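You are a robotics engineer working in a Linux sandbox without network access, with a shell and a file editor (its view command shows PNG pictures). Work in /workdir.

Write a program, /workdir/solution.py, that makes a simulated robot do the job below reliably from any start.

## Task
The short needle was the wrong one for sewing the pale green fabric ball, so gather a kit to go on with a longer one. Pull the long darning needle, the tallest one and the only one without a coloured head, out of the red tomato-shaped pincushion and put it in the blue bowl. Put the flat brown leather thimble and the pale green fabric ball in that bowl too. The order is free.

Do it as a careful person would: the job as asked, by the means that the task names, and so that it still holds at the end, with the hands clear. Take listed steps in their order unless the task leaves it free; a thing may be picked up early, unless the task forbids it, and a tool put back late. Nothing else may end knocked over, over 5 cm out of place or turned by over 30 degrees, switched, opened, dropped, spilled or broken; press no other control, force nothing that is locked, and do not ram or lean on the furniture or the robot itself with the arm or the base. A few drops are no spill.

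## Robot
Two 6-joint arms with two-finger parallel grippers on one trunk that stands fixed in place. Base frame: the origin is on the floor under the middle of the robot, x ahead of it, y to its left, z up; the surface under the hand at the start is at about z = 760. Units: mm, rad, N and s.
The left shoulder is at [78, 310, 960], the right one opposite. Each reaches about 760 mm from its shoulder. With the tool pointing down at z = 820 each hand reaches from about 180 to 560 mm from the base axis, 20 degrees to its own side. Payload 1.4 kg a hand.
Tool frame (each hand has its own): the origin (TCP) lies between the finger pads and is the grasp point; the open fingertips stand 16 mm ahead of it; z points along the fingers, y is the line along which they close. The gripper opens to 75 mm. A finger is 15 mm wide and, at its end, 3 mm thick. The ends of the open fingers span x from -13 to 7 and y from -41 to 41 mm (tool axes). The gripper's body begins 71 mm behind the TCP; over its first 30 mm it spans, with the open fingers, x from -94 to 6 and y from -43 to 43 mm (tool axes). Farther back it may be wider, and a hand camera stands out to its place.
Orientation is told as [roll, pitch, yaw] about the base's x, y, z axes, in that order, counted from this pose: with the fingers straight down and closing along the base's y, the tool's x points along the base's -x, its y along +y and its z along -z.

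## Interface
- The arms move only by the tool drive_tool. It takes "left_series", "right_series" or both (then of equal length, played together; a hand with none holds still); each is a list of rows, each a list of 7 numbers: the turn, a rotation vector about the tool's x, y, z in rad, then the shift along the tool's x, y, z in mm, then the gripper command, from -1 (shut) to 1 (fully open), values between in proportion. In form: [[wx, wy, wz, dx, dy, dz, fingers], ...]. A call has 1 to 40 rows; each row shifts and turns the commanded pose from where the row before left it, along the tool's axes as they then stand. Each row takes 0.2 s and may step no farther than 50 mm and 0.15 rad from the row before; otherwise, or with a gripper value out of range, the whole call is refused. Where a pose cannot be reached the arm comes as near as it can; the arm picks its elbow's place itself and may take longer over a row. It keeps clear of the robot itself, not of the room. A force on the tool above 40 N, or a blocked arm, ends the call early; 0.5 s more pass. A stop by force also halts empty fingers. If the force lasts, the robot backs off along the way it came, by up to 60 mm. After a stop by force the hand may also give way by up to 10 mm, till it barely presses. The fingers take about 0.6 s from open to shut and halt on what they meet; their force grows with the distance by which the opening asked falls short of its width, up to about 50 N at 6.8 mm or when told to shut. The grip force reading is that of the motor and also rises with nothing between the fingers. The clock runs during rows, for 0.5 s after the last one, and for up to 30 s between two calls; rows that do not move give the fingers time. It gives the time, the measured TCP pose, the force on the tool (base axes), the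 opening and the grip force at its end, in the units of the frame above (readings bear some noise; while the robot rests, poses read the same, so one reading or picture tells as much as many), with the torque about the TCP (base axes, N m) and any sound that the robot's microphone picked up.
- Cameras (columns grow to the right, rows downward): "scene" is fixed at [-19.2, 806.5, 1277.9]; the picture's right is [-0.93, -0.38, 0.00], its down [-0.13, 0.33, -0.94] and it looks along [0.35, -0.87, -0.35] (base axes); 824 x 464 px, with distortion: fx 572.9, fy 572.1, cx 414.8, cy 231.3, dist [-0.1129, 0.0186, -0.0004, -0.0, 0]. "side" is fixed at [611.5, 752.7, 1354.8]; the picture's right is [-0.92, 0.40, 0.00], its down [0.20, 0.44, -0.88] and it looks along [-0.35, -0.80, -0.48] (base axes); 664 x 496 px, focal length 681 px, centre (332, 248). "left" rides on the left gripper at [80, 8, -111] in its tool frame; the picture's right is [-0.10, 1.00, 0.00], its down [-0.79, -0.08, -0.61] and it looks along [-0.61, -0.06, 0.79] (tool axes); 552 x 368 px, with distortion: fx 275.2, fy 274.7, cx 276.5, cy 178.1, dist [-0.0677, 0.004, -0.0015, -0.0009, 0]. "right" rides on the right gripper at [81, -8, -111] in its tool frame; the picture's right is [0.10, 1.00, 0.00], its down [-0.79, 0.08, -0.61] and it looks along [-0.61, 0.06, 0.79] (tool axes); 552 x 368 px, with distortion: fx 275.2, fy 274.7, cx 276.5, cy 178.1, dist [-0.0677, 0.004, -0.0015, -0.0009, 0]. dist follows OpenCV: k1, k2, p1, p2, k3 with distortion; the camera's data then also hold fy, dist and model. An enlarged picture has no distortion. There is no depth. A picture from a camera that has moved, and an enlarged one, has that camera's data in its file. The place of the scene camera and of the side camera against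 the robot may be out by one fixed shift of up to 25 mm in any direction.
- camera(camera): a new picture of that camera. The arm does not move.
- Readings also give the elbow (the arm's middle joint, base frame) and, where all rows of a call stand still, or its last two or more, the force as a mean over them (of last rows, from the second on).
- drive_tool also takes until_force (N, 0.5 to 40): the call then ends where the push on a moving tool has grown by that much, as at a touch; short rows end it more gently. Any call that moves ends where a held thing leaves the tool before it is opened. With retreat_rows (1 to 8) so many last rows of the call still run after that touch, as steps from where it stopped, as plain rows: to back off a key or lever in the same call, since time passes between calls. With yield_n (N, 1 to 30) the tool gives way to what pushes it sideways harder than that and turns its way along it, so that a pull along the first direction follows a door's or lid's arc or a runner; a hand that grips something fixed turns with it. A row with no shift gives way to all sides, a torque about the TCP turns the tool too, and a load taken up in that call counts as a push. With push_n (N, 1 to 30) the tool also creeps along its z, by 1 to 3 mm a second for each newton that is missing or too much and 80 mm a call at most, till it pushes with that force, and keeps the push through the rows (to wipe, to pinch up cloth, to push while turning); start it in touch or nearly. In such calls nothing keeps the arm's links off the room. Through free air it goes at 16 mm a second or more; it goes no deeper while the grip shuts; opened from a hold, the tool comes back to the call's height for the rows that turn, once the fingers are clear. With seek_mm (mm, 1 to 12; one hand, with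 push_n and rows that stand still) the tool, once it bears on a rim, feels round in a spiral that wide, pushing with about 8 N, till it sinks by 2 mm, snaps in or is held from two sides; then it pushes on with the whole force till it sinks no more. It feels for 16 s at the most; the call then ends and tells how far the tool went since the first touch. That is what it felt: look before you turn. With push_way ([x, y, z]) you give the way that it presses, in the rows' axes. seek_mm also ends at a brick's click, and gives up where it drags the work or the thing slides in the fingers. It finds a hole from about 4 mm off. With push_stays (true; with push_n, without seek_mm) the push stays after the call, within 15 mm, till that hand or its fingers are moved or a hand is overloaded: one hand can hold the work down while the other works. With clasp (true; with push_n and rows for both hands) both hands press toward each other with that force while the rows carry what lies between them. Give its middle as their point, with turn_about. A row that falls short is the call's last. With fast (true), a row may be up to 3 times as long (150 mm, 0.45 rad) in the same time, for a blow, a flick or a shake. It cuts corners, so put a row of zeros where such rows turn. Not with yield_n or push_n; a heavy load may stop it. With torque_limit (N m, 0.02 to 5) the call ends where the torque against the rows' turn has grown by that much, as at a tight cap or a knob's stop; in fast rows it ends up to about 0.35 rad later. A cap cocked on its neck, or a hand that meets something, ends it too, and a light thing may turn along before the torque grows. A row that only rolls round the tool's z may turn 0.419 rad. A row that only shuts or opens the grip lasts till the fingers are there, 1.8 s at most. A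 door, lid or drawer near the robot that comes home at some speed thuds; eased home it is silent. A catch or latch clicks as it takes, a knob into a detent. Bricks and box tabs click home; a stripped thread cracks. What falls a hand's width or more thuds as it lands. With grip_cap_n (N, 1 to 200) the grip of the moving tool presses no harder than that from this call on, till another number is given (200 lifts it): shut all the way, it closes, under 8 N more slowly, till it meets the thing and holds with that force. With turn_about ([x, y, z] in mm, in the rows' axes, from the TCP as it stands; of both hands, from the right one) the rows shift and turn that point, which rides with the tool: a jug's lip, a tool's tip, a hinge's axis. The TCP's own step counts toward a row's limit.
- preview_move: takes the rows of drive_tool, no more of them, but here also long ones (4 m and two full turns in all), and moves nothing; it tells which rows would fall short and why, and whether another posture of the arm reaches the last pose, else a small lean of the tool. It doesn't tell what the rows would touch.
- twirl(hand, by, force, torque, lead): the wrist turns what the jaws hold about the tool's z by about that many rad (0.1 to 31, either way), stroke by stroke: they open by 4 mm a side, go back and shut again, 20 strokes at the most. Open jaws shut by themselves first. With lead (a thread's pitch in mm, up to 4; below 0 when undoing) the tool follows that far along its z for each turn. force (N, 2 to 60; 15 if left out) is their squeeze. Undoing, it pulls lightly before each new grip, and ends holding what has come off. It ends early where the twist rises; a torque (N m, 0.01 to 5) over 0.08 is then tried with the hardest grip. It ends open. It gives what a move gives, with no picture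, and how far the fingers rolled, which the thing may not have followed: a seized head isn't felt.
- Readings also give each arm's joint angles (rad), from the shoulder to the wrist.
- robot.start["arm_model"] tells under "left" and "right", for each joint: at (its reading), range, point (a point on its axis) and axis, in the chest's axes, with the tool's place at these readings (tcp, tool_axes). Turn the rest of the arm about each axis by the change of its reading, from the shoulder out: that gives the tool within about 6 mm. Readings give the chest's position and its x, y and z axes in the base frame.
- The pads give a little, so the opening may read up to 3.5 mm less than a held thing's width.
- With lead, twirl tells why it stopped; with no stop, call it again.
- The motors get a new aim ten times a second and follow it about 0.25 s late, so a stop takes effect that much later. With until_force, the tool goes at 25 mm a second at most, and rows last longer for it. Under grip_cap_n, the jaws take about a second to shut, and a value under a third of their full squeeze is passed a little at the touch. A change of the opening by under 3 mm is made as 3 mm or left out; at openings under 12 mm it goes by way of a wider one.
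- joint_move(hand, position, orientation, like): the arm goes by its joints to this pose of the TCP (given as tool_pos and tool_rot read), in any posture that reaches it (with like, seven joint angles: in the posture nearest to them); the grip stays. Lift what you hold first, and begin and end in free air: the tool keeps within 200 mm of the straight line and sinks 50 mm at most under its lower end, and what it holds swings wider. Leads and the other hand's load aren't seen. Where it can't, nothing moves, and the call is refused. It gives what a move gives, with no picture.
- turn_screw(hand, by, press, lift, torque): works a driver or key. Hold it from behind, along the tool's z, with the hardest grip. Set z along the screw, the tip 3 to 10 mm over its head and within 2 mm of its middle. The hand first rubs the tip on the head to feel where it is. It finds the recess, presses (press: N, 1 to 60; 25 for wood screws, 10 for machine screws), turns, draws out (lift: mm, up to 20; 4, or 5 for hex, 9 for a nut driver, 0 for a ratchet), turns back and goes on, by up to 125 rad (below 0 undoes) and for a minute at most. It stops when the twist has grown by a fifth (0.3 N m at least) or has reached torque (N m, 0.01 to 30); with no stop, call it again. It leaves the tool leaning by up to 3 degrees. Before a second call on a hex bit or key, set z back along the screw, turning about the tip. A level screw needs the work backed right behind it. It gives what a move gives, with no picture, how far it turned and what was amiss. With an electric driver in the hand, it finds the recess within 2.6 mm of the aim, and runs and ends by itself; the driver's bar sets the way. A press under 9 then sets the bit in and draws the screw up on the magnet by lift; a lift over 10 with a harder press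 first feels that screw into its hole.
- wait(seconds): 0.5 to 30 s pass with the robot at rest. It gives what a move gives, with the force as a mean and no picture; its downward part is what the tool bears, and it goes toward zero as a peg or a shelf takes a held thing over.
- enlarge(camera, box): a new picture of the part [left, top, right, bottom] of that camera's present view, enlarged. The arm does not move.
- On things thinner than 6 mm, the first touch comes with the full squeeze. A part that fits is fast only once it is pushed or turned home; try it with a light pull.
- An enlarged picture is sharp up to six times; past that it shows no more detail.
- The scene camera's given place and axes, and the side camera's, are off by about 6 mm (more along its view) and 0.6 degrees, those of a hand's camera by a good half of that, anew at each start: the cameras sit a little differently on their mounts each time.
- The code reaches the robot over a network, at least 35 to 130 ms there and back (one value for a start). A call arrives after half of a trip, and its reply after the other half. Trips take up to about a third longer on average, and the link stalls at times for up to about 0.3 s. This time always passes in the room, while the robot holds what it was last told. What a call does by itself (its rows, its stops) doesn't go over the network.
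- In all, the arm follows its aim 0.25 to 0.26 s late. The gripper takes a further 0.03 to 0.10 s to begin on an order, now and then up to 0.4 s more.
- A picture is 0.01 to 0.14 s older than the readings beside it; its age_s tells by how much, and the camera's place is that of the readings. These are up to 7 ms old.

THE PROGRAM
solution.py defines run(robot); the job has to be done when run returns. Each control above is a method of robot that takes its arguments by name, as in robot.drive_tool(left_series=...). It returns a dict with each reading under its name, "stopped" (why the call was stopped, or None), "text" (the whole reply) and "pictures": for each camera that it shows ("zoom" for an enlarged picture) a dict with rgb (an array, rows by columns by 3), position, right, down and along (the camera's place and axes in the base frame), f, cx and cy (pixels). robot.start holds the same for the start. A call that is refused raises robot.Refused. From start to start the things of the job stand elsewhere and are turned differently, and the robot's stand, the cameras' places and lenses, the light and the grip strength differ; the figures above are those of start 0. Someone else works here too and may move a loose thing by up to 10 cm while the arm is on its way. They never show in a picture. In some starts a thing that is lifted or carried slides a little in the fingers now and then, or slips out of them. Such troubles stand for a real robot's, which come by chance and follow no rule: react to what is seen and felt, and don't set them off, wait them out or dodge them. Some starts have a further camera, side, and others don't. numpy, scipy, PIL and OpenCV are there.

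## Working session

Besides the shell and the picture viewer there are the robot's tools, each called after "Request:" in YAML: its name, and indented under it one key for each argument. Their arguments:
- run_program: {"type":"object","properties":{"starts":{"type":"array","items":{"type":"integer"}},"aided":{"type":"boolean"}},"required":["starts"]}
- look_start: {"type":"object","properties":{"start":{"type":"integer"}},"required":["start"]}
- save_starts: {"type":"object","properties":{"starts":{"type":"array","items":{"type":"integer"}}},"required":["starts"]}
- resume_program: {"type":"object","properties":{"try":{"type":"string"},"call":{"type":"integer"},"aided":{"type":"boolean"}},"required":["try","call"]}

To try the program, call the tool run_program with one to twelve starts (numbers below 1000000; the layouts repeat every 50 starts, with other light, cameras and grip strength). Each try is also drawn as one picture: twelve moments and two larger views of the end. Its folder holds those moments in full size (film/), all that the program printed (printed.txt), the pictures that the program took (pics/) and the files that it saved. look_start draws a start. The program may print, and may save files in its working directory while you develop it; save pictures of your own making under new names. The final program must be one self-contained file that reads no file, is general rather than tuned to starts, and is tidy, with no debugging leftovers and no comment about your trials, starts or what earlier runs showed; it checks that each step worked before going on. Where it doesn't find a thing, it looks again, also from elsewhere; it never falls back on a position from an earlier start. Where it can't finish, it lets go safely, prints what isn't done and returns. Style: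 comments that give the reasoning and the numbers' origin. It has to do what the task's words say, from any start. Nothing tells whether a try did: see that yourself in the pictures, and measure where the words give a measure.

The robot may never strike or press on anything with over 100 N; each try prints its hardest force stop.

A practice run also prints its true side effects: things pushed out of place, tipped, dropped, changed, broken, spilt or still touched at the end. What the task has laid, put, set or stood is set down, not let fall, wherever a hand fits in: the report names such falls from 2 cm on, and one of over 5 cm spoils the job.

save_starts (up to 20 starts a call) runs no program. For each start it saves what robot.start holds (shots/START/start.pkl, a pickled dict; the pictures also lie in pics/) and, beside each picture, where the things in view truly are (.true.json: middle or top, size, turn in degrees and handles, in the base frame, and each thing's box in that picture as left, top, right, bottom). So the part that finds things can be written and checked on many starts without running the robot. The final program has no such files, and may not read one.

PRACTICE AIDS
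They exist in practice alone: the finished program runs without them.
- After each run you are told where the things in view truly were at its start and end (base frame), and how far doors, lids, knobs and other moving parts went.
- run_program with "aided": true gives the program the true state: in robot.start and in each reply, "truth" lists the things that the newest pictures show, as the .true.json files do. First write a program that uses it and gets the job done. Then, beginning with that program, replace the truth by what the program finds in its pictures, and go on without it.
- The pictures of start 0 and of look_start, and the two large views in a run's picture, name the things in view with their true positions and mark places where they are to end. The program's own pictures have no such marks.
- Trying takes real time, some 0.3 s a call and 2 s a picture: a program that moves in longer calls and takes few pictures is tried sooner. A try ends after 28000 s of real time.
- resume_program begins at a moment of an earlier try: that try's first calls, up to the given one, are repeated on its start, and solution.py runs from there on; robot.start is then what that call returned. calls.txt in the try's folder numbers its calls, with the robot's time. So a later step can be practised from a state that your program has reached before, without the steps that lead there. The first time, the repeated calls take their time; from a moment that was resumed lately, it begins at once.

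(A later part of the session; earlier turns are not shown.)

View /workdir/dev/m1.png

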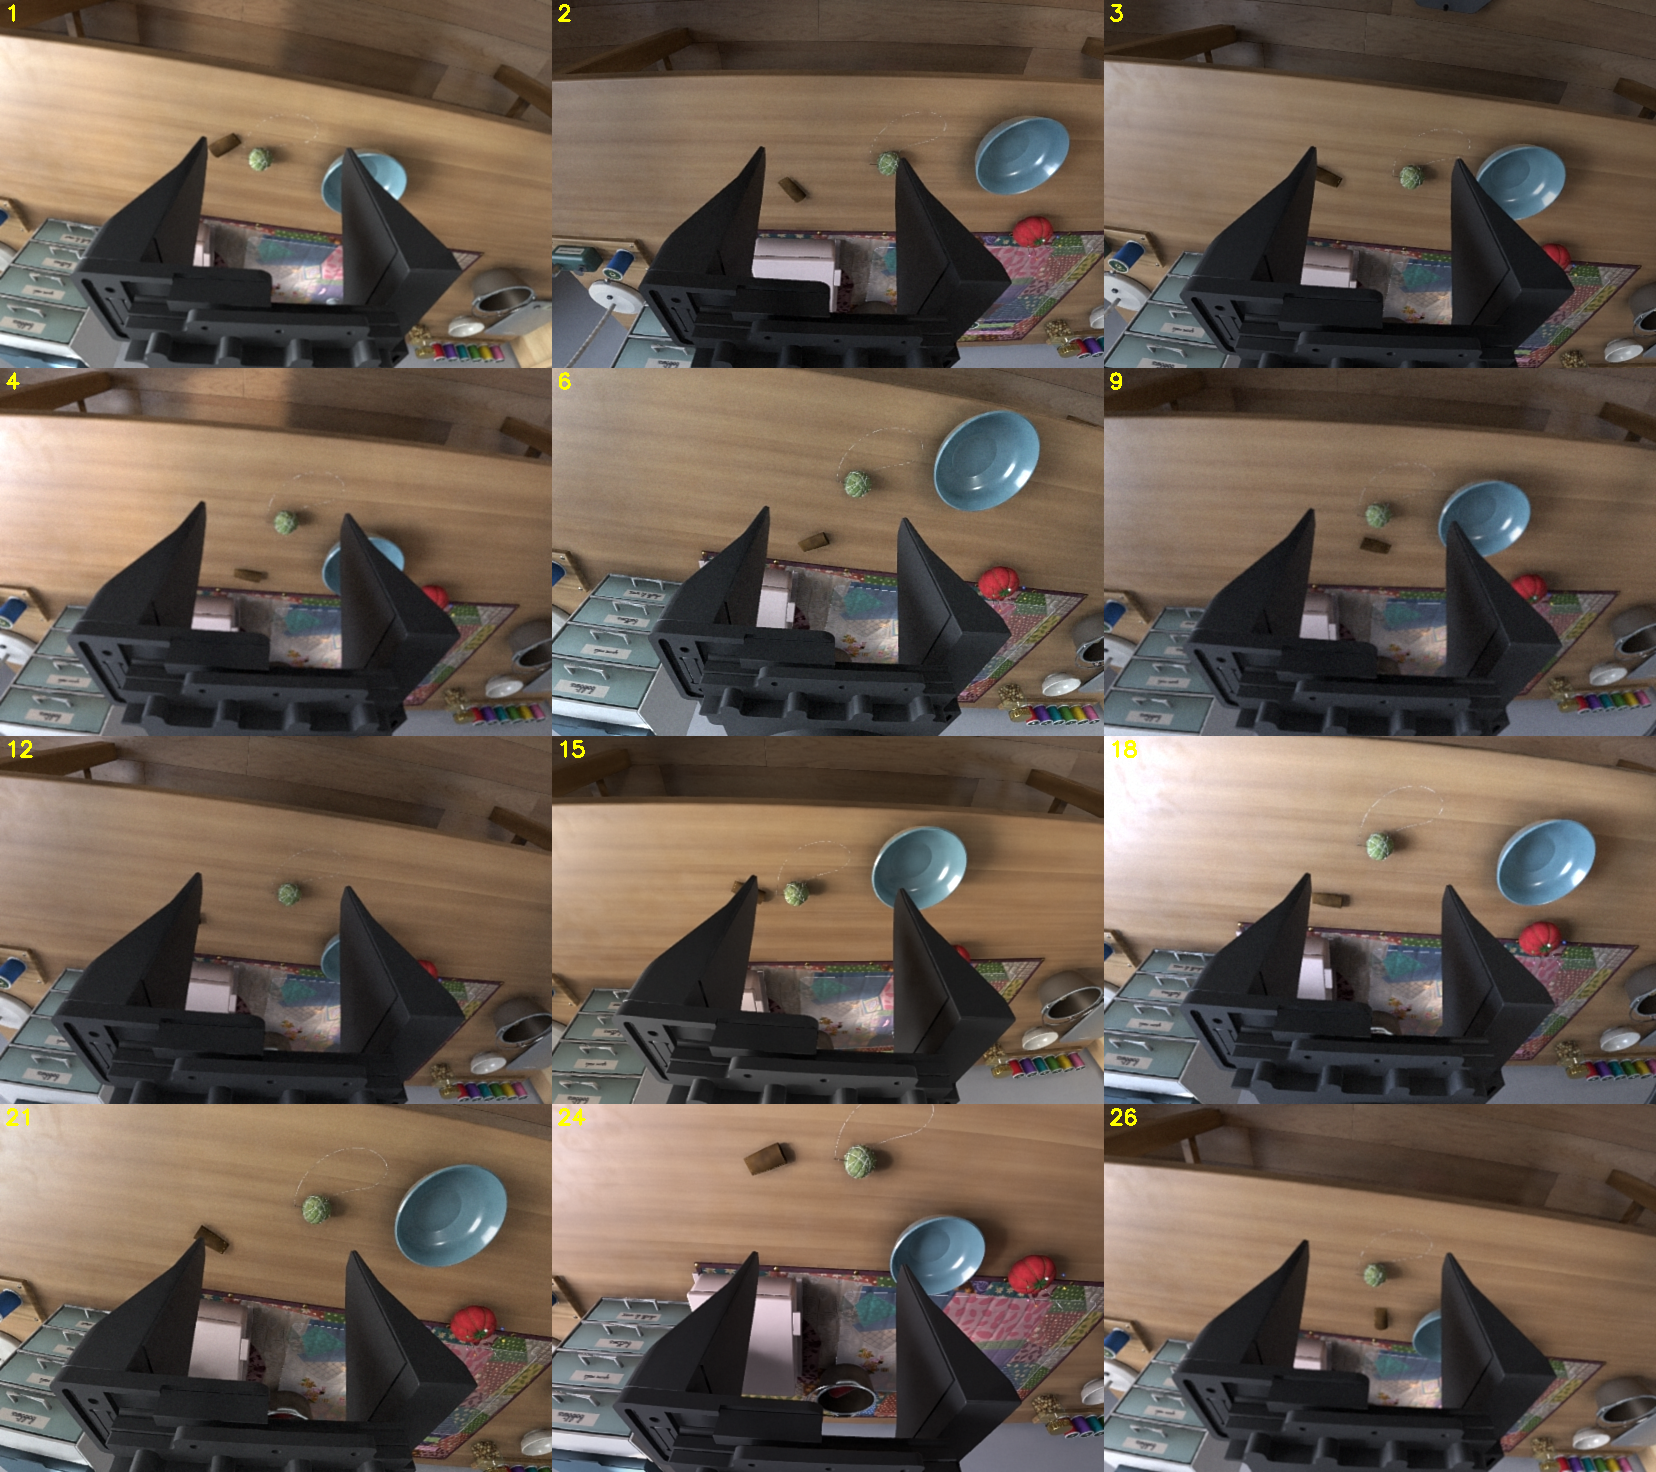

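View /workdir/dev/m.png

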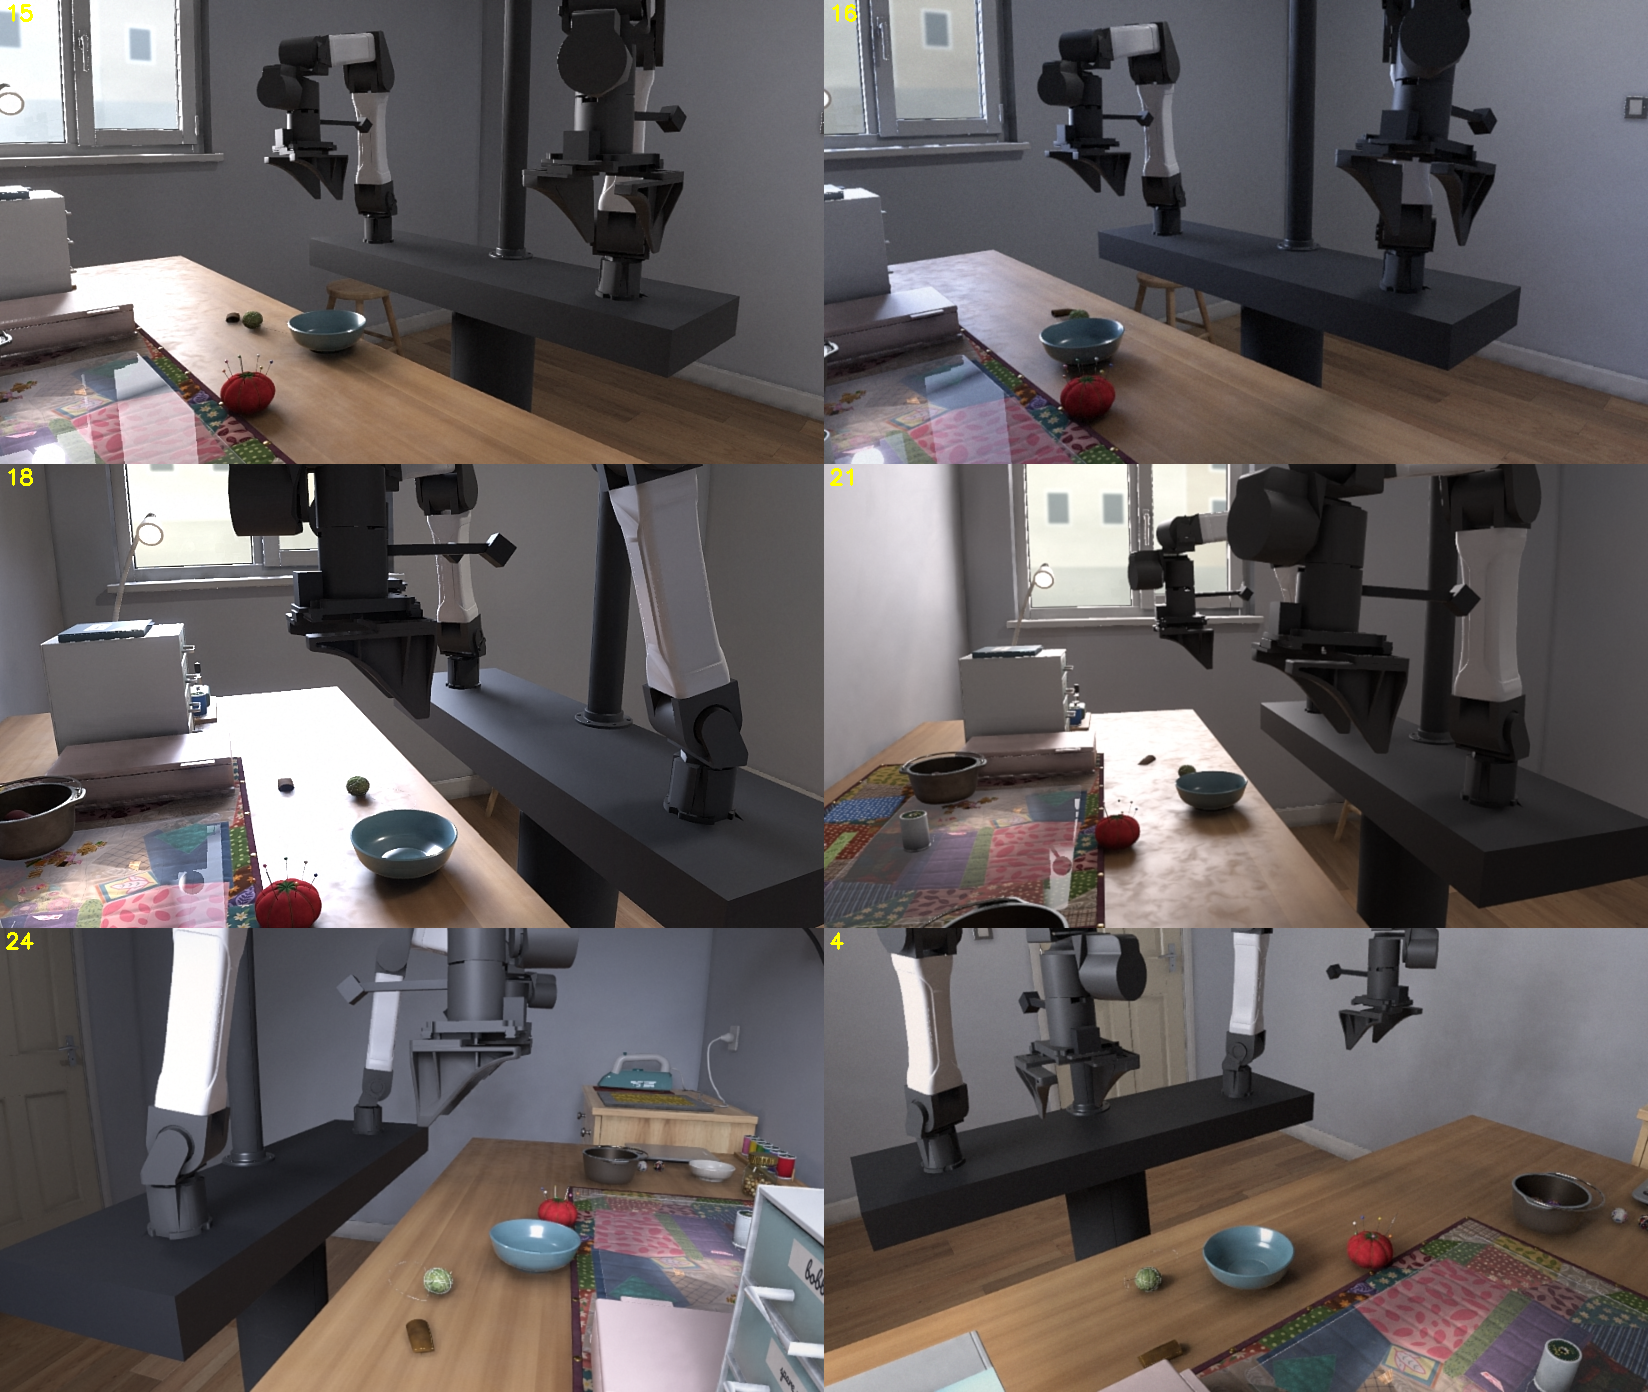

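```bash
cd /workdir; cat > solution.py <<'E'
import numpy as np, cv2, json, pickle, time
from scipy.spatial.transform import Rotation as Rot
R0=np.diag([-1.,1,-1])
def rot(rpy): return Rot.from_euler('xyz',rpy).as_matrix()@R0
def aim(head,tilt): return Rot.from_euler('yz',[-np.radians(tilt),np.radians(head)]).as_matrix()@R0
def rows_between(p,R,p1,R1,g,step=30,turn=0.1):
    w=Rot.from_matrix(R.T@R1).as_rotvec()
    n=int(max(1,np.ceil(np.linalg.norm(p1-p)/step),np.ceil(np.linalg.norm(w)/turn)))
    out=[];Rk=R
    for k in range(n):
        out.append([*(w/n),*(Rk.T@(p1-p)/n),g]); Rk=Rk@Rot.from_rotvec(w/n).as_matrix()
    return [[float(a) for a in r] for r in out]
def proj(c,P):
    d=np.array(P)-c['position']; return np.array([c['cx']+c['f']*(d@c['right'])/(d@c['along']),c['cy']+c['f']*(d@c['down'])/(d@c['along'])])
def run(robot):
    s=robot.start
    print(s.keys()); print(s.get('truth'))
    P=np.array([470,150,810.])
    for cam in ['side','scene']:
        u=proj(s['pictures'][cam],P)
        r=robot.enlarge(camera=cam,box=[int(u[0]-60),int(u[1]-45),int(u[0]+60),int(u[1]+45)])
        print(r['text']); print({k:(v if k!='rgb' else v.shape) for k,v in r['pictures']['zoom'].items()})
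    last=s
    def go(p1,R1,g=1):
        nonlocal last
        p=np.array(last['left_tool_pos']);R=rot(last['left_tool_rot'])
        last=robot.drive_tool(left_series=rows_between(p,R,np.array(p1,float),R1,g))
        print('asked',p1,Rot.from_matrix(R1@R0).as_euler('xyz').round(3)); print(last['text']); print(list(last['pictures']), last.keys())
    for k in range(3):
        last=robot.drive_tool(left_series=[[0,0,0,0,0,0,1]]); print(last['left_tool_pos'],last['left_tool_rot'])
    N=np.array([487,175,830.])
    for head,tilt,back,g in [(-17,10,100,1),(-17,35,60,1),(-17,35,40,-0.5),(-17,35,40,-1),(10,35,40,1),(-45,35,40,1)]:
        R=aim(head,tilt)
        go(N-back*R[:,2],R,g)
        c=robot.camera(camera='left')['pictures']['left']
        u=proj(c,[470,150,810])
        r=robot.enlarge(camera='left',box=[int(u[0]-75),int(u[1]-60),int(u[0]+75),int(u[1]+60)])
        print(r['text']); print({k:(v if k!='rgb' else v.shape) for k,v in r['pictures']['zoom'].items()})
        print([t for t in r.get('truth',[]) if 'pin' in t['name'] or 'needle' in t['name']])
E
```

```text
(no output)
```

Request:
run_program:
  starts: [0]
  aided: true

```text
start 0: the program ran to its end; ended at 15 s after 23 calls; force stops 0; side effects: none; picture: runs/003_start0/film.png
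truly, at the start (base frame, mm): scrap bowl middle [335.0, -7.0, 782.0], turned -139.0 degrees; leather thimble middle [412.0, -169.0, 766.0], turned -18.0 degrees; fabric ball middle [330.0, -130.0, 775.0], turned -90.0 degrees; pot of finished beads middle [580.0, 465.0, 790.0], turned 10.0 degrees; finished fabric bead middle [580.0, 436.0, 777.0], turned -90.0 degrees; finished fabric bead middle [580.0, 465.0, 777.0], turned -90.0 degrees; finished fabric bead middle [580.0, 493.0, 777.0], turned -90.0 degrees; finished fabric bead middle [605.0, 451.0, 777.0], turned -90.0 degrees; bail of the pot of finished beads middle [630.0, 474.0, 822.0], turned to -0.0 degrees (shut 0.0, open 165.0); finished fabric bead middle [605.0, 479.0, 777.0], turned -90.0 degrees; sewing box lid middle [641.0, -281.0, 813.0], turned to -0.0 degrees (shut 0.0, open 93.0); pincushion middle [470.0, 150.0, 782.0], turned 90.0 degrees; sewing box middle [642.0, -281.0, 785.0], turned -91.0 degrees; stray fabric scrap middle [634.0, -9.0, 766.0], its own corners [[628.0, 5.0, 766.0], [627.0, -17.0, 766.0], [639.0, -18.0, 766.0], [640.0, -7.0, 766.0]], 100% lying open
truly, at the end (base frame, mm): long darning needle middle [483.0, 169.0, 811.0], turned -124.0 degrees; scrap bowl middle [335.0, -7.0, 782.0], turned -139.0 degrees; leather thimble middle [412.0, -169.0, 766.0], turned -18.0 degrees; fabric ball middle [330.0, -130.0, 775.0], turned -90.0 degrees; glass-headed pin middle [464.0, 169.0, 804.0], turned -73.0 degrees; glass-headed pin middle [448.0, 159.0, 802.0], turned -21.0 degrees; glass-headed pin middle [493.0, 152.0, 802.0], turned -176.0 degrees; glass-headed pin middle [452.0, 140.0, 804.0], turned 30.0 degrees; glass-headed pin middle [484.0, 135.0, 804.0],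 turned 133.0 degrees; glass-headed pin middle [466.0, 127.0, 802.0], turned 81.0 degrees; pincushion middle [470.0, 150.0, 782.0], turned 90.0 degrees; frosted craft mat middle [685.0, 100.0, 765.0], turned -90.0 degrees; stray fabric scrap middle [634.0, -9.0, 766.0], its own corners [[628.0, 5.0, 766.0], [627.0, -17.0, 766.0], [639.0, -18.0, 766.0], [640.0, -7.0, 766.0]], 100% lying open; finished fabric bead middle [580.0, 436.0, 777.0], turned -90.0 degrees; stray fabric scrap middle [710.0, 76.0, 766.0], its own corners [[699.0, 81.0, 766.0], [696.0, 75.0, 766.0], [728.0, 70.0, 766.0], [717.0, 79.0, 766.0]], 100% lying open; pot of finished beads middle [580.0, 465.0, 790.0], turned 10.0 degrees
truly, parts that move: bail of the pot of finished beads turns from 0 (shut) to 165 (open) degrees: -0 at the start, -0 to -0 on the way, -0 at the end; sewing box lid turns from 0 (shut) to 93 (open) degrees: -0 at the start, -0 to -0 on the way, -0 at the end
.04, -0.1, 0.04]
left_grip_width: 74.6
left_grasp_force: 0.0
left_joint angles: [0.187, 0.365, 0.0, 1.93, 0.325, 1.253, -0.51]
left_elbow: [171.9, 279.0, 1207.0]
right_tool_pos: [291.9, -159.3, 995.2]
right_tool_rot: [0.01, 0.0, 0.002]
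right_force: [0.0, 0.6, 0.7]
right_ft_torque: [0.02, -0.03, -0.02]
right_grip_width: 75.0
right_grasp_force: 0.0
right_joint angles: [0.468, 0.14, 0.0, 1.616, 1.381, 1.562, 0.464]
right_elbow: [111.0, -273.9, 1220.9]
left joints allow a turn about the tool's z of: [1.571, -2.618]
chest position: [0.0, -0.0, 960.0]
chest axes: [[1.0, 0.0, 0.0], [0.0, 1.0, 0.0], [0.0, 0.0, 1.0]]
[] dict_keys(['stopped', 'text', 't', 'left_tool_pos', 'left_tool_rot', 'left_force', 'left_ft_torque', 'left_grip_width', 'left_grasp_force', 'left_joint angles', 'left_elbow', 'right_tool_pos', 'right_tool_rot', 'right_force', 'right_ft_torque', 'right_grip_width', 'right_grasp_force', 'right_joint angles', 'right_elbow', "left joints allow a turn about the tool's z of", 'chest position', 'chest axes', 'truth', 'pictures'])
3.01 times; it has an f, cx and cy of its own
{'position': array([383.3, 286.9, 909.6]), 'right': array([0.7557, 0.6519, 0.063 ]), 'down': array([ 0.1548, -0.2713,  0.95  ]), 'along': array([ 0.6364, -0.7081, -0.306 ]), 'f': 829.5, 'cx': 417.0, 'cy': 393.4, 'age_s': 0.031, 'rgb': (372, 552, 3)}
[{'name': 'long darning needle', 'centre': [483.0, 169.0, 811.0], 'size': [60.0, 1.0, 1.0], 'yaw': -124.0, 'tilt': 70, 'foot_top_z': [783.0, 840.0]}, {'name': 'glass-headed pin', 'centre': [464.0, 169.0, 804.0], 'size': [36.0, 4.0, 4.0], 'yaw': -73.0, 'tilt': 70, 'foot_top_z': [786.0, 821.0]}, {'name': 'glass-headed pin', 'centre': [448.0, 159.0, 802.0], 'size': [36.0, 4.0, 4.0], 'yaw': -21.0, 'tilt': 66, 'foot_top_z': [785.0, 819.0]}, {'name': 'glass-headed pin', 'centre': [493.0, 152.0, 802.0], 'size': [36.0, 4.0, 4.0], 'yaw': -176.0, 'tilt': 66, 'foot_top_z': [785.0, 819.0]}, {'name': 'glass-headed pin', 'centre': [452.0, 140.0, 804.0], 'size': [36.0, 4.0, 4.0], 'yaw': 30.0, 'tilt':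 70, 'foot_top_z': [786.0, 821.0]}, {'name': 'glass-headed pin', 'centre': [484.0, 135.0, 804.0], 'size': [36.0, 4.0, 4.0], 'yaw': 133.0, 'tilt': 70, 'foot_top_z': [786.0, 821.0]}, {'name': 'glass-headed pin', 'centre': [466.0, 127.0, 802.0], 'size': [36.0, 4.0, 4.0], 'yaw': 81.0, 'tilt': 66, 'foot_top_z': [785.0, 819.0]}, {'name': 'pincushion', 'centre': [470.0, 150.0, 782.0], 'size': [67.0, 66.0, 44.0], 'yaw': 90.0, 'tilt': 0, 'foot_top_z': [760.0, 804.0]}]
```

```bash
cd /workdir; ls runs/003_start0 runs/003_start0/pics; cat runs/003_start0/calls.txt | cut -c1-150; grep -E "asked|left_tool|left_force|left_grip|^t:|times|^\[[0-9]|'position'" runs/003_start0/printed.txt | cut -c1-260
```

```text
runs/003_start0:
calls.txt
film
film.png
pics
printed.txt
solution.py

runs/003_start0/pics:
000_left.json
000_left.png
000_right.json
000_right.png
000_scene.json
000_scene.png
000_side.json
000_side.png
001_zoom.json
001_zoom.png
002_zoom.json
002_zoom.png
008_left.json
008_left.png
009_zoom.json
009_zoom.png
011_left.json
011_left.png
012_zoom.json
012_zoom.png
014_left.json
014_left.png
015_zoom.json
015_zoom.png
017_left.json
017_left.png
018_zoom.json
018_zoom.png
021_left.json
021_left.png
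022_zoom.json
022_zoom.png
024_left.json
024_left.png
025_zoom.json
025_zoom.png
1 0.1 s enlarge
2 0.1 s enlarge
3 0.9 s drive_tool
4 1.7 s drive_tool
5 2.5 s drive_tool
6 5.5 s drive_tool
7 5.6 s camera
8 5.7 s enlarge
9 7.2 s drive_tool
10 7.3 s camera
11 7.4 s enlarge
12 8.7 s drive_tool
13 8.7 s camera
14 8.8 s enlarge
15 10.1 s drive_tool
16 10.1 s camera
17 10.2 s enlarge
18 11.8 s drive_tool
19 11.8 s camera
20 11.9 s enlarge
21 14.5 s drive_tool
22 14.6 s camera
23 14.6 s enlarge
dict_keys(['stopped', 'text', 't', 'left_tool_pos', 'left_tool_rot', 'left_force', 'left_ft_torque', 'left_grip_width', 'left_grasp_force', 'left_joint angles', 'left_elbow', 'right_tool_pos', 'right_tool_rot', 'right_force', 'right_ft_torque', 'right_grip_wid
5.51 times; it has an f, cx and cy of its own
{'position': array([ 611.5,  752.7, 1354.8]), 'right': array([-0.9151,  0.4032,  0.    ]), 'down': array([ 0.1952,  0.4431, -0.875 ]), 'along': array([-0.3528, -0.8007, -0.4842]), 'f': 3755.1, 'cx': 872.1, 'cy': -606.2, 'age_s': 0.036, 'rgb': (496, 664, 3)}
4.95 times; it has an f, cx and cy of its own
{'position': array([ -19.2,  806.5, 1277.9]), 'right': array([-0.9258, -0.3779,  0.    ]), 'down': array([-0.1339,  0.3279, -0.9352]), 'along': array([ 0.3534, -0.8658, -0.3542]), 'f': 2835.5, 'cx': 1064.2, 'cy': -267.2, 'age_s': 0.042, 'rgb': (460, 824, 3)}
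[275.1, 443.5, 992.8] [0.014, 0.002, 0.004]
[275.1, 443.5, 992.8] [0.014, 0.002, 0.004]
[275.1, 443.5, 992.8] [0.014, 0.002, 0.004]
asked [470.39394218 180.07698137 928.4807753 ] [ 0.    -0.175 -0.297]
t: 5.5
left_tool_pos: [470.7, 180.3, 931.6]
left_tool_rot: [-0.004, -0.18, -0.299]
left_force: [-9.2, 3.2, -2.1]
left_grip_width: 75.0
[] dict_keys(['stopped', 'text', 't', 'left_tool_pos', 'left_tool_rot', 'left_force', 'left_ft_torque', 'left_grip_width', 'left_grasp_force', 'left_joint angles', 'left_elbow', 'right_tool_pos', 'right_tool_rot', 'right_force', 'right_ft_torque', 'right_grip_
2.96 times; it has an f, cx and cy of its own
{'position': array([ 378.5,  217.3, 1026.8]), 'right': array([0.3851, 0.9228, 0.0134]), 'down': array([ 0.6123, -0.2663,  0.7444]), 'along': array([ 0.6905, -0.2785, -0.6675]), 'f': 814.0, 'cx': 387.9, 'cy': 509.0, 'age_s': 0.027, 'rgb': (372, 552, 3)}
asked [454.08916756 185.06185123 879.14912266] [ 0.    -0.611 -0.297]
t: 7.2
left_tool_pos: [453.5, 186.5, 874.2]
left_tool_rot: [0.005, -0.599, -0.295]
left_force: [7.9, -2.4, -0.7]
left_grip_width: 75.0
[] dict_keys(['stopped', 'text', 't', 'left_tool_pos', 'left_tool_rot', 'left_force', 'left_ft_torque', 'left_grip_width', 'left_grasp_force', 'left_joint angles', 'left_elbow', 'right_tool_pos', 'right_tool_rot', 'right_force', 'right_ft_torque', 'right_grip_
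2.99 times; it has an f, cx and cy of its own
{'position': array([331.2, 230.7, 920.6]), 'right': array([0.3656, 0.9289, 0.0592]), 'down': array([ 0.2673, -0.1656,  0.9493]), 'along': array([ 0.8916, -0.3314, -0.3088]), 'f': 823.8, 'cx': 419.6, 'cy': 438.5, 'age_s': 0.029, 'rgb': (372, 552, 3)}
asked [465.05944504 181.70790082 862.76608177] [ 0.    -0.611 -0.297]
t: 8.7
left_tool_pos: [461.1, 182.7, 865.6]
left_tool_rot: [0.005, -0.611, -0.299]
left_force: [-3.6, 1.2, 0.3]
left_grip_width: 19.0
[] dict_keys(['stopped', 'text', 't', 'left_tool_pos', 'left_tool_rot', 'left_force', 'left_ft_torque', 'left_grip_width', 'left_grasp_force', 'left_joint angles', 'left_elbow', 'right_tool_pos', 'right_tool_rot', 'right_force', 'right_ft_torque', 'right_grip_
3.00 times; it has an f, cx and cy of its own
{'position': array([339.4, 227.5, 910.9]), 'right': array([0.3665, 0.9285, 0.0603]), 'down': array([ 0.2571, -0.1633,  0.9525]), 'along': array([ 0.8942, -0.3336, -0.2986]), 'f': 824.5, 'cx': 425.9, 'cy': 432.6, 'age_s': 0.051, 'rgb': (372, 552, 3)}
asked [465.05944504 181.70790082 862.76608177] [ 0.    -0.611 -0.297]
t: 10.1
left_tool_pos: [466.8, 180.8, 863.2]
left_tool_rot: [-0.002, -0.613, -0.297]
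left_force: [-4.0, 1.0, 0.6]
left_grip_width: 0.0
[] dict_keys(['stopped', 'text', 't', 'left_tool_pos', 'left_tool_rot', 'left_force', 'left_ft_torque', 'left_grip_width', 'left_grasp_force', 'left_joint angles', 'left_elbow', 'right_tool_pos', 'right_tool_rot', 'right_force', 'right_ft_torque', 'right_grip_
2.99 times; it has an f, cx and cy of its own
{'position': array([345. , 226.3, 908.1]), 'right': array([0.3686, 0.928 , 0.0549]), 'down': array([ 0.2563, -0.1582,  0.9536]), 'along': array([ 0.8936, -0.3373, -0.2962]), 'f': 822.6, 'cx': 431.9, 'cy': 438.4, 'age_s': 0.039, 'rgb': (372, 552, 3)}
asked [464.40549914 171.01597988 862.76608177] [-0.    -0.611  0.175]
t: 11.8
left_tool_pos: [466.2, 169.8, 863.4]
left_tool_rot: [-0.017, -0.618, 0.178]
left_force: [-1.6, 1.8, 0.5]
left_grip_width: 74.6
[] dict_keys(['stopped', 'text', 't', 'left_tool_pos', 'left_tool_rot', 'left_force', 'left_ft_torque', 'left_grip_width', 'left_grasp_force', 'left_joint angles', 'left_elbow', 'right_tool_pos', 'right_tool_rot', 'right_force', 'right_ft_torque', 'right_grip_
2.97 times; it has an f, cx and cy of its own
{'position': array([336.4, 156.3, 907.5]), 'right': array([-0.0885,  0.9951,  0.0449]), 'down': array([ 0.2916, -0.0172,  0.9564]), 'along': array([ 0.9524,  0.0978, -0.2887]), 'f': 818.3, 'cx': 400.7, 'cy': 482.8, 'age_s': 0.051, 'rgb': (372, 552, 3)}
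asked [470.77680849 191.22319151 862.76608177] [ 0.    -0.611 -0.785]
t: 14.5
left_tool_pos: [469.9, 190.8, 863.4]
left_tool_rot: [0.009, -0.602, -0.784]
left_force: [-4.5, 0.7, -1.6]
left_grip_width: 74.6
[] dict_keys(['stopped', 'text', 't', 'left_tool_pos', 'left_tool_rot', 'left_force', 'left_ft_torque', 'left_grip_width', 'left_grasp_force', 'left_joint angles', 'left_elbow', 'right_tool_pos', 'right_tool_rot', 'right_force', 'right_ft_torque', 'right_grip_
3.01 times; it has an f, cx and cy of its own
{'position': array([383.3, 286.9, 909.6]), 'right': array([0.7557, 0.6519, 0.063 ]), 'down': array([ 0.1548, -0.2713,  0.95  ]), 'along': array([ 0.6364, -0.7081, -0.306 ]), 'f': 829.5, 'cx': 417.0, 'cy': 393.4, 'age_s': 0.031, 'rgb': (372, 552, 3)}
```

```bash
cd /workdir; cat > dev/tile.py <<'E'
import sys, numpy as np, cv2, os
# usage: tile.py cols scale files...
cols=int(sys.argv[1]); sc=float(sys.argv[2]); ims=[]
for f in sys.argv[3:]:
    im=cv2.imread(f); 
    if sc!=1: im=cv2.resize(im,None,fx=sc,fy=sc,interpolation=cv2.INTER_AREA)
    cv2.putText(im,os.path.basename(f)[:-4],(3,12),0,0.4,(0,255,255),1); ims.append(im)
H=max(i.shape[0] for i in ims);W=max(i.shape[1] for i in ims)
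ims=[cv2.copyMakeBorder(i,0,H-i.shape[0],0,W-i.shape[1],0) for i in ims]
while len(ims)%cols: ims.append(np.zeros_like(ims[0]))
cv2.imwrite('/workdir/dev/m.png',np.vstack([np.hstack(ims[r:r+cols]) for r in range(0,len(ims),cols)]))
E
cd runs/003_start0/pics; python3 ../../../dev/tile.py 3 1 008_left.png 011_left.png 014_left.png 009_zoom.png 012_zoom.png 015_zoom.png 017_left.png 021_left.png 024_left.png 018_zoom.png 022_zoom.png 025_zoom.png
```

```text
(no output)
```

View /workdir/dev/m.png

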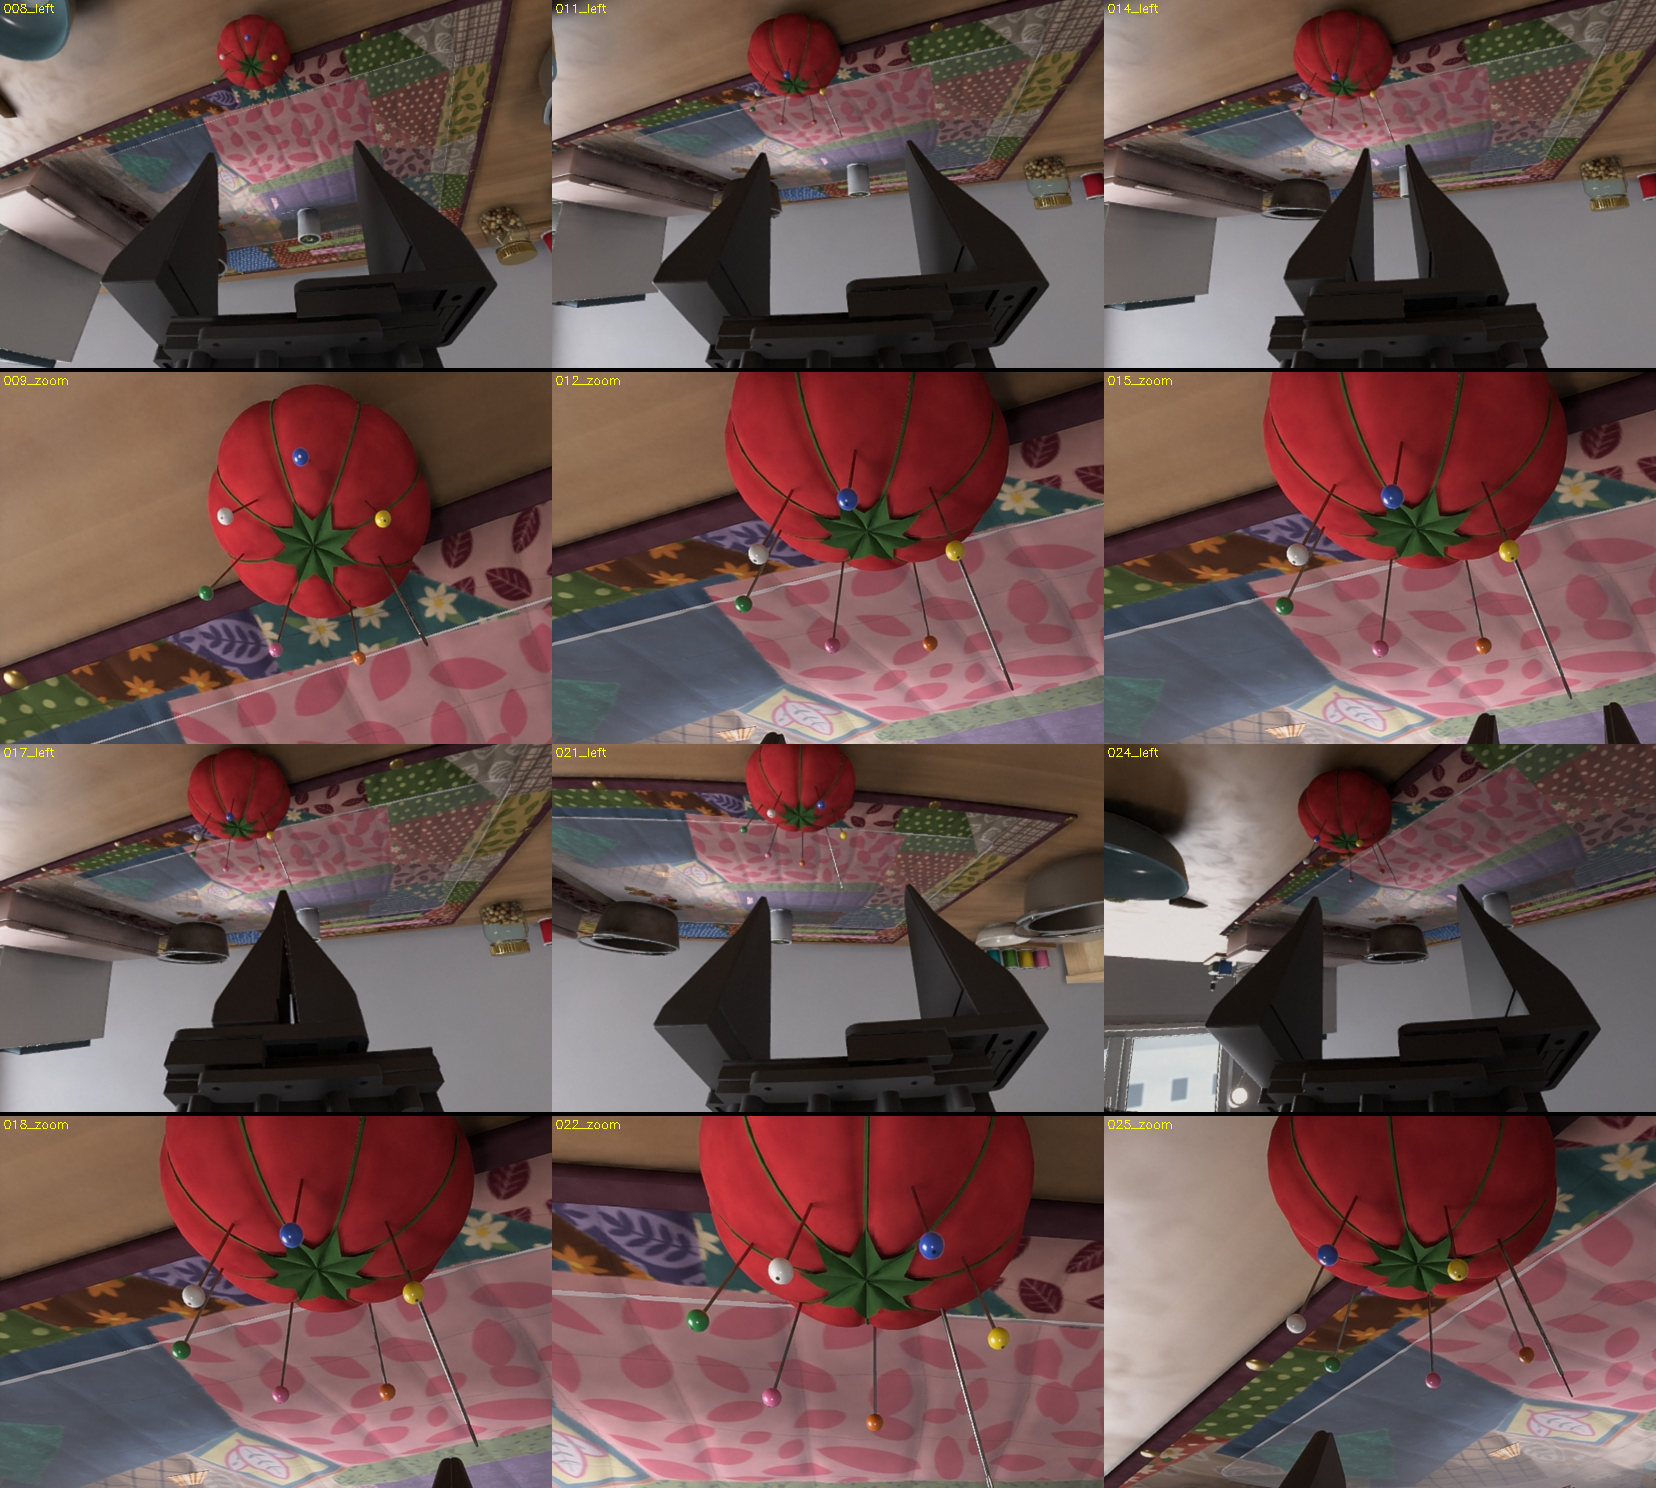

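```bash
cd /workdir; cat > dev/collect.py <<'E'
import numpy as np, cv2, json, pickle, time
from scipy.spatial.transform import Rotation as Rot
R0=np.diag([-1.,1,-1])
def rot(rpy): return Rot.from_euler('xyz',rpy).as_matrix()@R0
def aim(head,tilt): return Rot.from_euler('yz',[-np.radians(tilt),np.radians(head)]).as_matrix()@R0
def rows_between(p,R,p1,R1,g,step=30,turn=0.1):
    w=Rot.from_matrix(R.T@R1).as_rotvec()
    n=int(max(1,np.ceil(np.linalg.norm(p1-p)/step),np.ceil(np.linalg.norm(w)/turn)))
    out=[];Rk=R
    for k in range(n):
        out.append([*(w/n),*(Rk.T@(p1-p)/n),g]); Rk=Rk@Rot.from_rotvec(w/n).as_matrix()
    return [[float(a) for a in r] for r in out]
def run(robot):
    s=robot.start
    log=[]
    th={t['name']:t for t in s['truth']}
    B=np.array(th['fabric ball']['centre']); P=B+[140,280,0]
    for hand in ['left','right']:
        p=np.array(s[hand+'_tool_pos']);R=rot(s[hand+'_tool_rot']); home=(p,R)
        def go(p1,R1,g=1,pic=True):
            nonlocal p,R
            r=robot.drive_tool(**{hand+'_series':rows_between(p,R,np.array(p1,float),R1,g)})
            p,R=np.array(p1,float),R1
            print(hand,p.round(0),'lag',(np.array(r[hand+'_tool_pos'])-p).round(1),np.degrees(Rot.from_matrix(R.T@rot(r[hand+'_tool_rot'])).as_rotvec()).round(1),r[hand+'_force'],r['stopped'],r[hand+'_joint angles'])
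            if pic:
                c=robot.camera(camera=hand)
                log.append(dict(hand=hand,cmd=(p,R),r={k:v for k,v in r.items() if k!='pictures'},pic=c['pictures'][hand],truth=c['truth']))
        if hand=='left':
            N=P+[17,25,55]
            seq=[(N+[-60,60,110],-17,0),(N+[-60,-60,110],-17,0),(N+[-40,0,80],-17,20),(N+[-40,30,40],-17,20),(N+[-40,-30,40],-17,20),(N+[-20,0,30],-17,35),(N+[-10,30,30],-17,35),(N+[-30,-30,30],-17,35),(N+[-20,0,30],-17,35),(N+[-20,0,30],10,35),(N+[-20,0,30],-45,35),(N+[-20,0,30],-17,35),(N+[-20,0,20],-17,35),(N+[-20,0,30],-17,35),(N+[-90,-150,60],-35,10),(N+[-90,-150,30],-35,25)]
        else:
            seq=[(B+[50,0,170],20,0),(B+[50,100,170],20,0),(B+[80,-100,170],20,0),(B+[80,0,100],20,0),(B+[80,0,100],-30,0),(B+[80,0,100],60,0),(B+[80,0,60],20,20),(B+[80,-50,60],20,20),(B+[80,50,60],20,20),(B+[0,0,50],20,10),(B+[0,130,90],35,20),(B+[60,130,90],35,35)]
        for q,h,t in seq: go(q,aim(h,t))
        go(*home,pic=False)
    for l in log: l['pic']['jpg']=cv2.imencode('.png',l['pic'].pop('rgb'))[1]
    pickle.dump(dict(log=log,model=s['arm_model']),open('log.pkl','wb'))
E
cp dev/collect.py solution.py
```

```text
(no output)
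```

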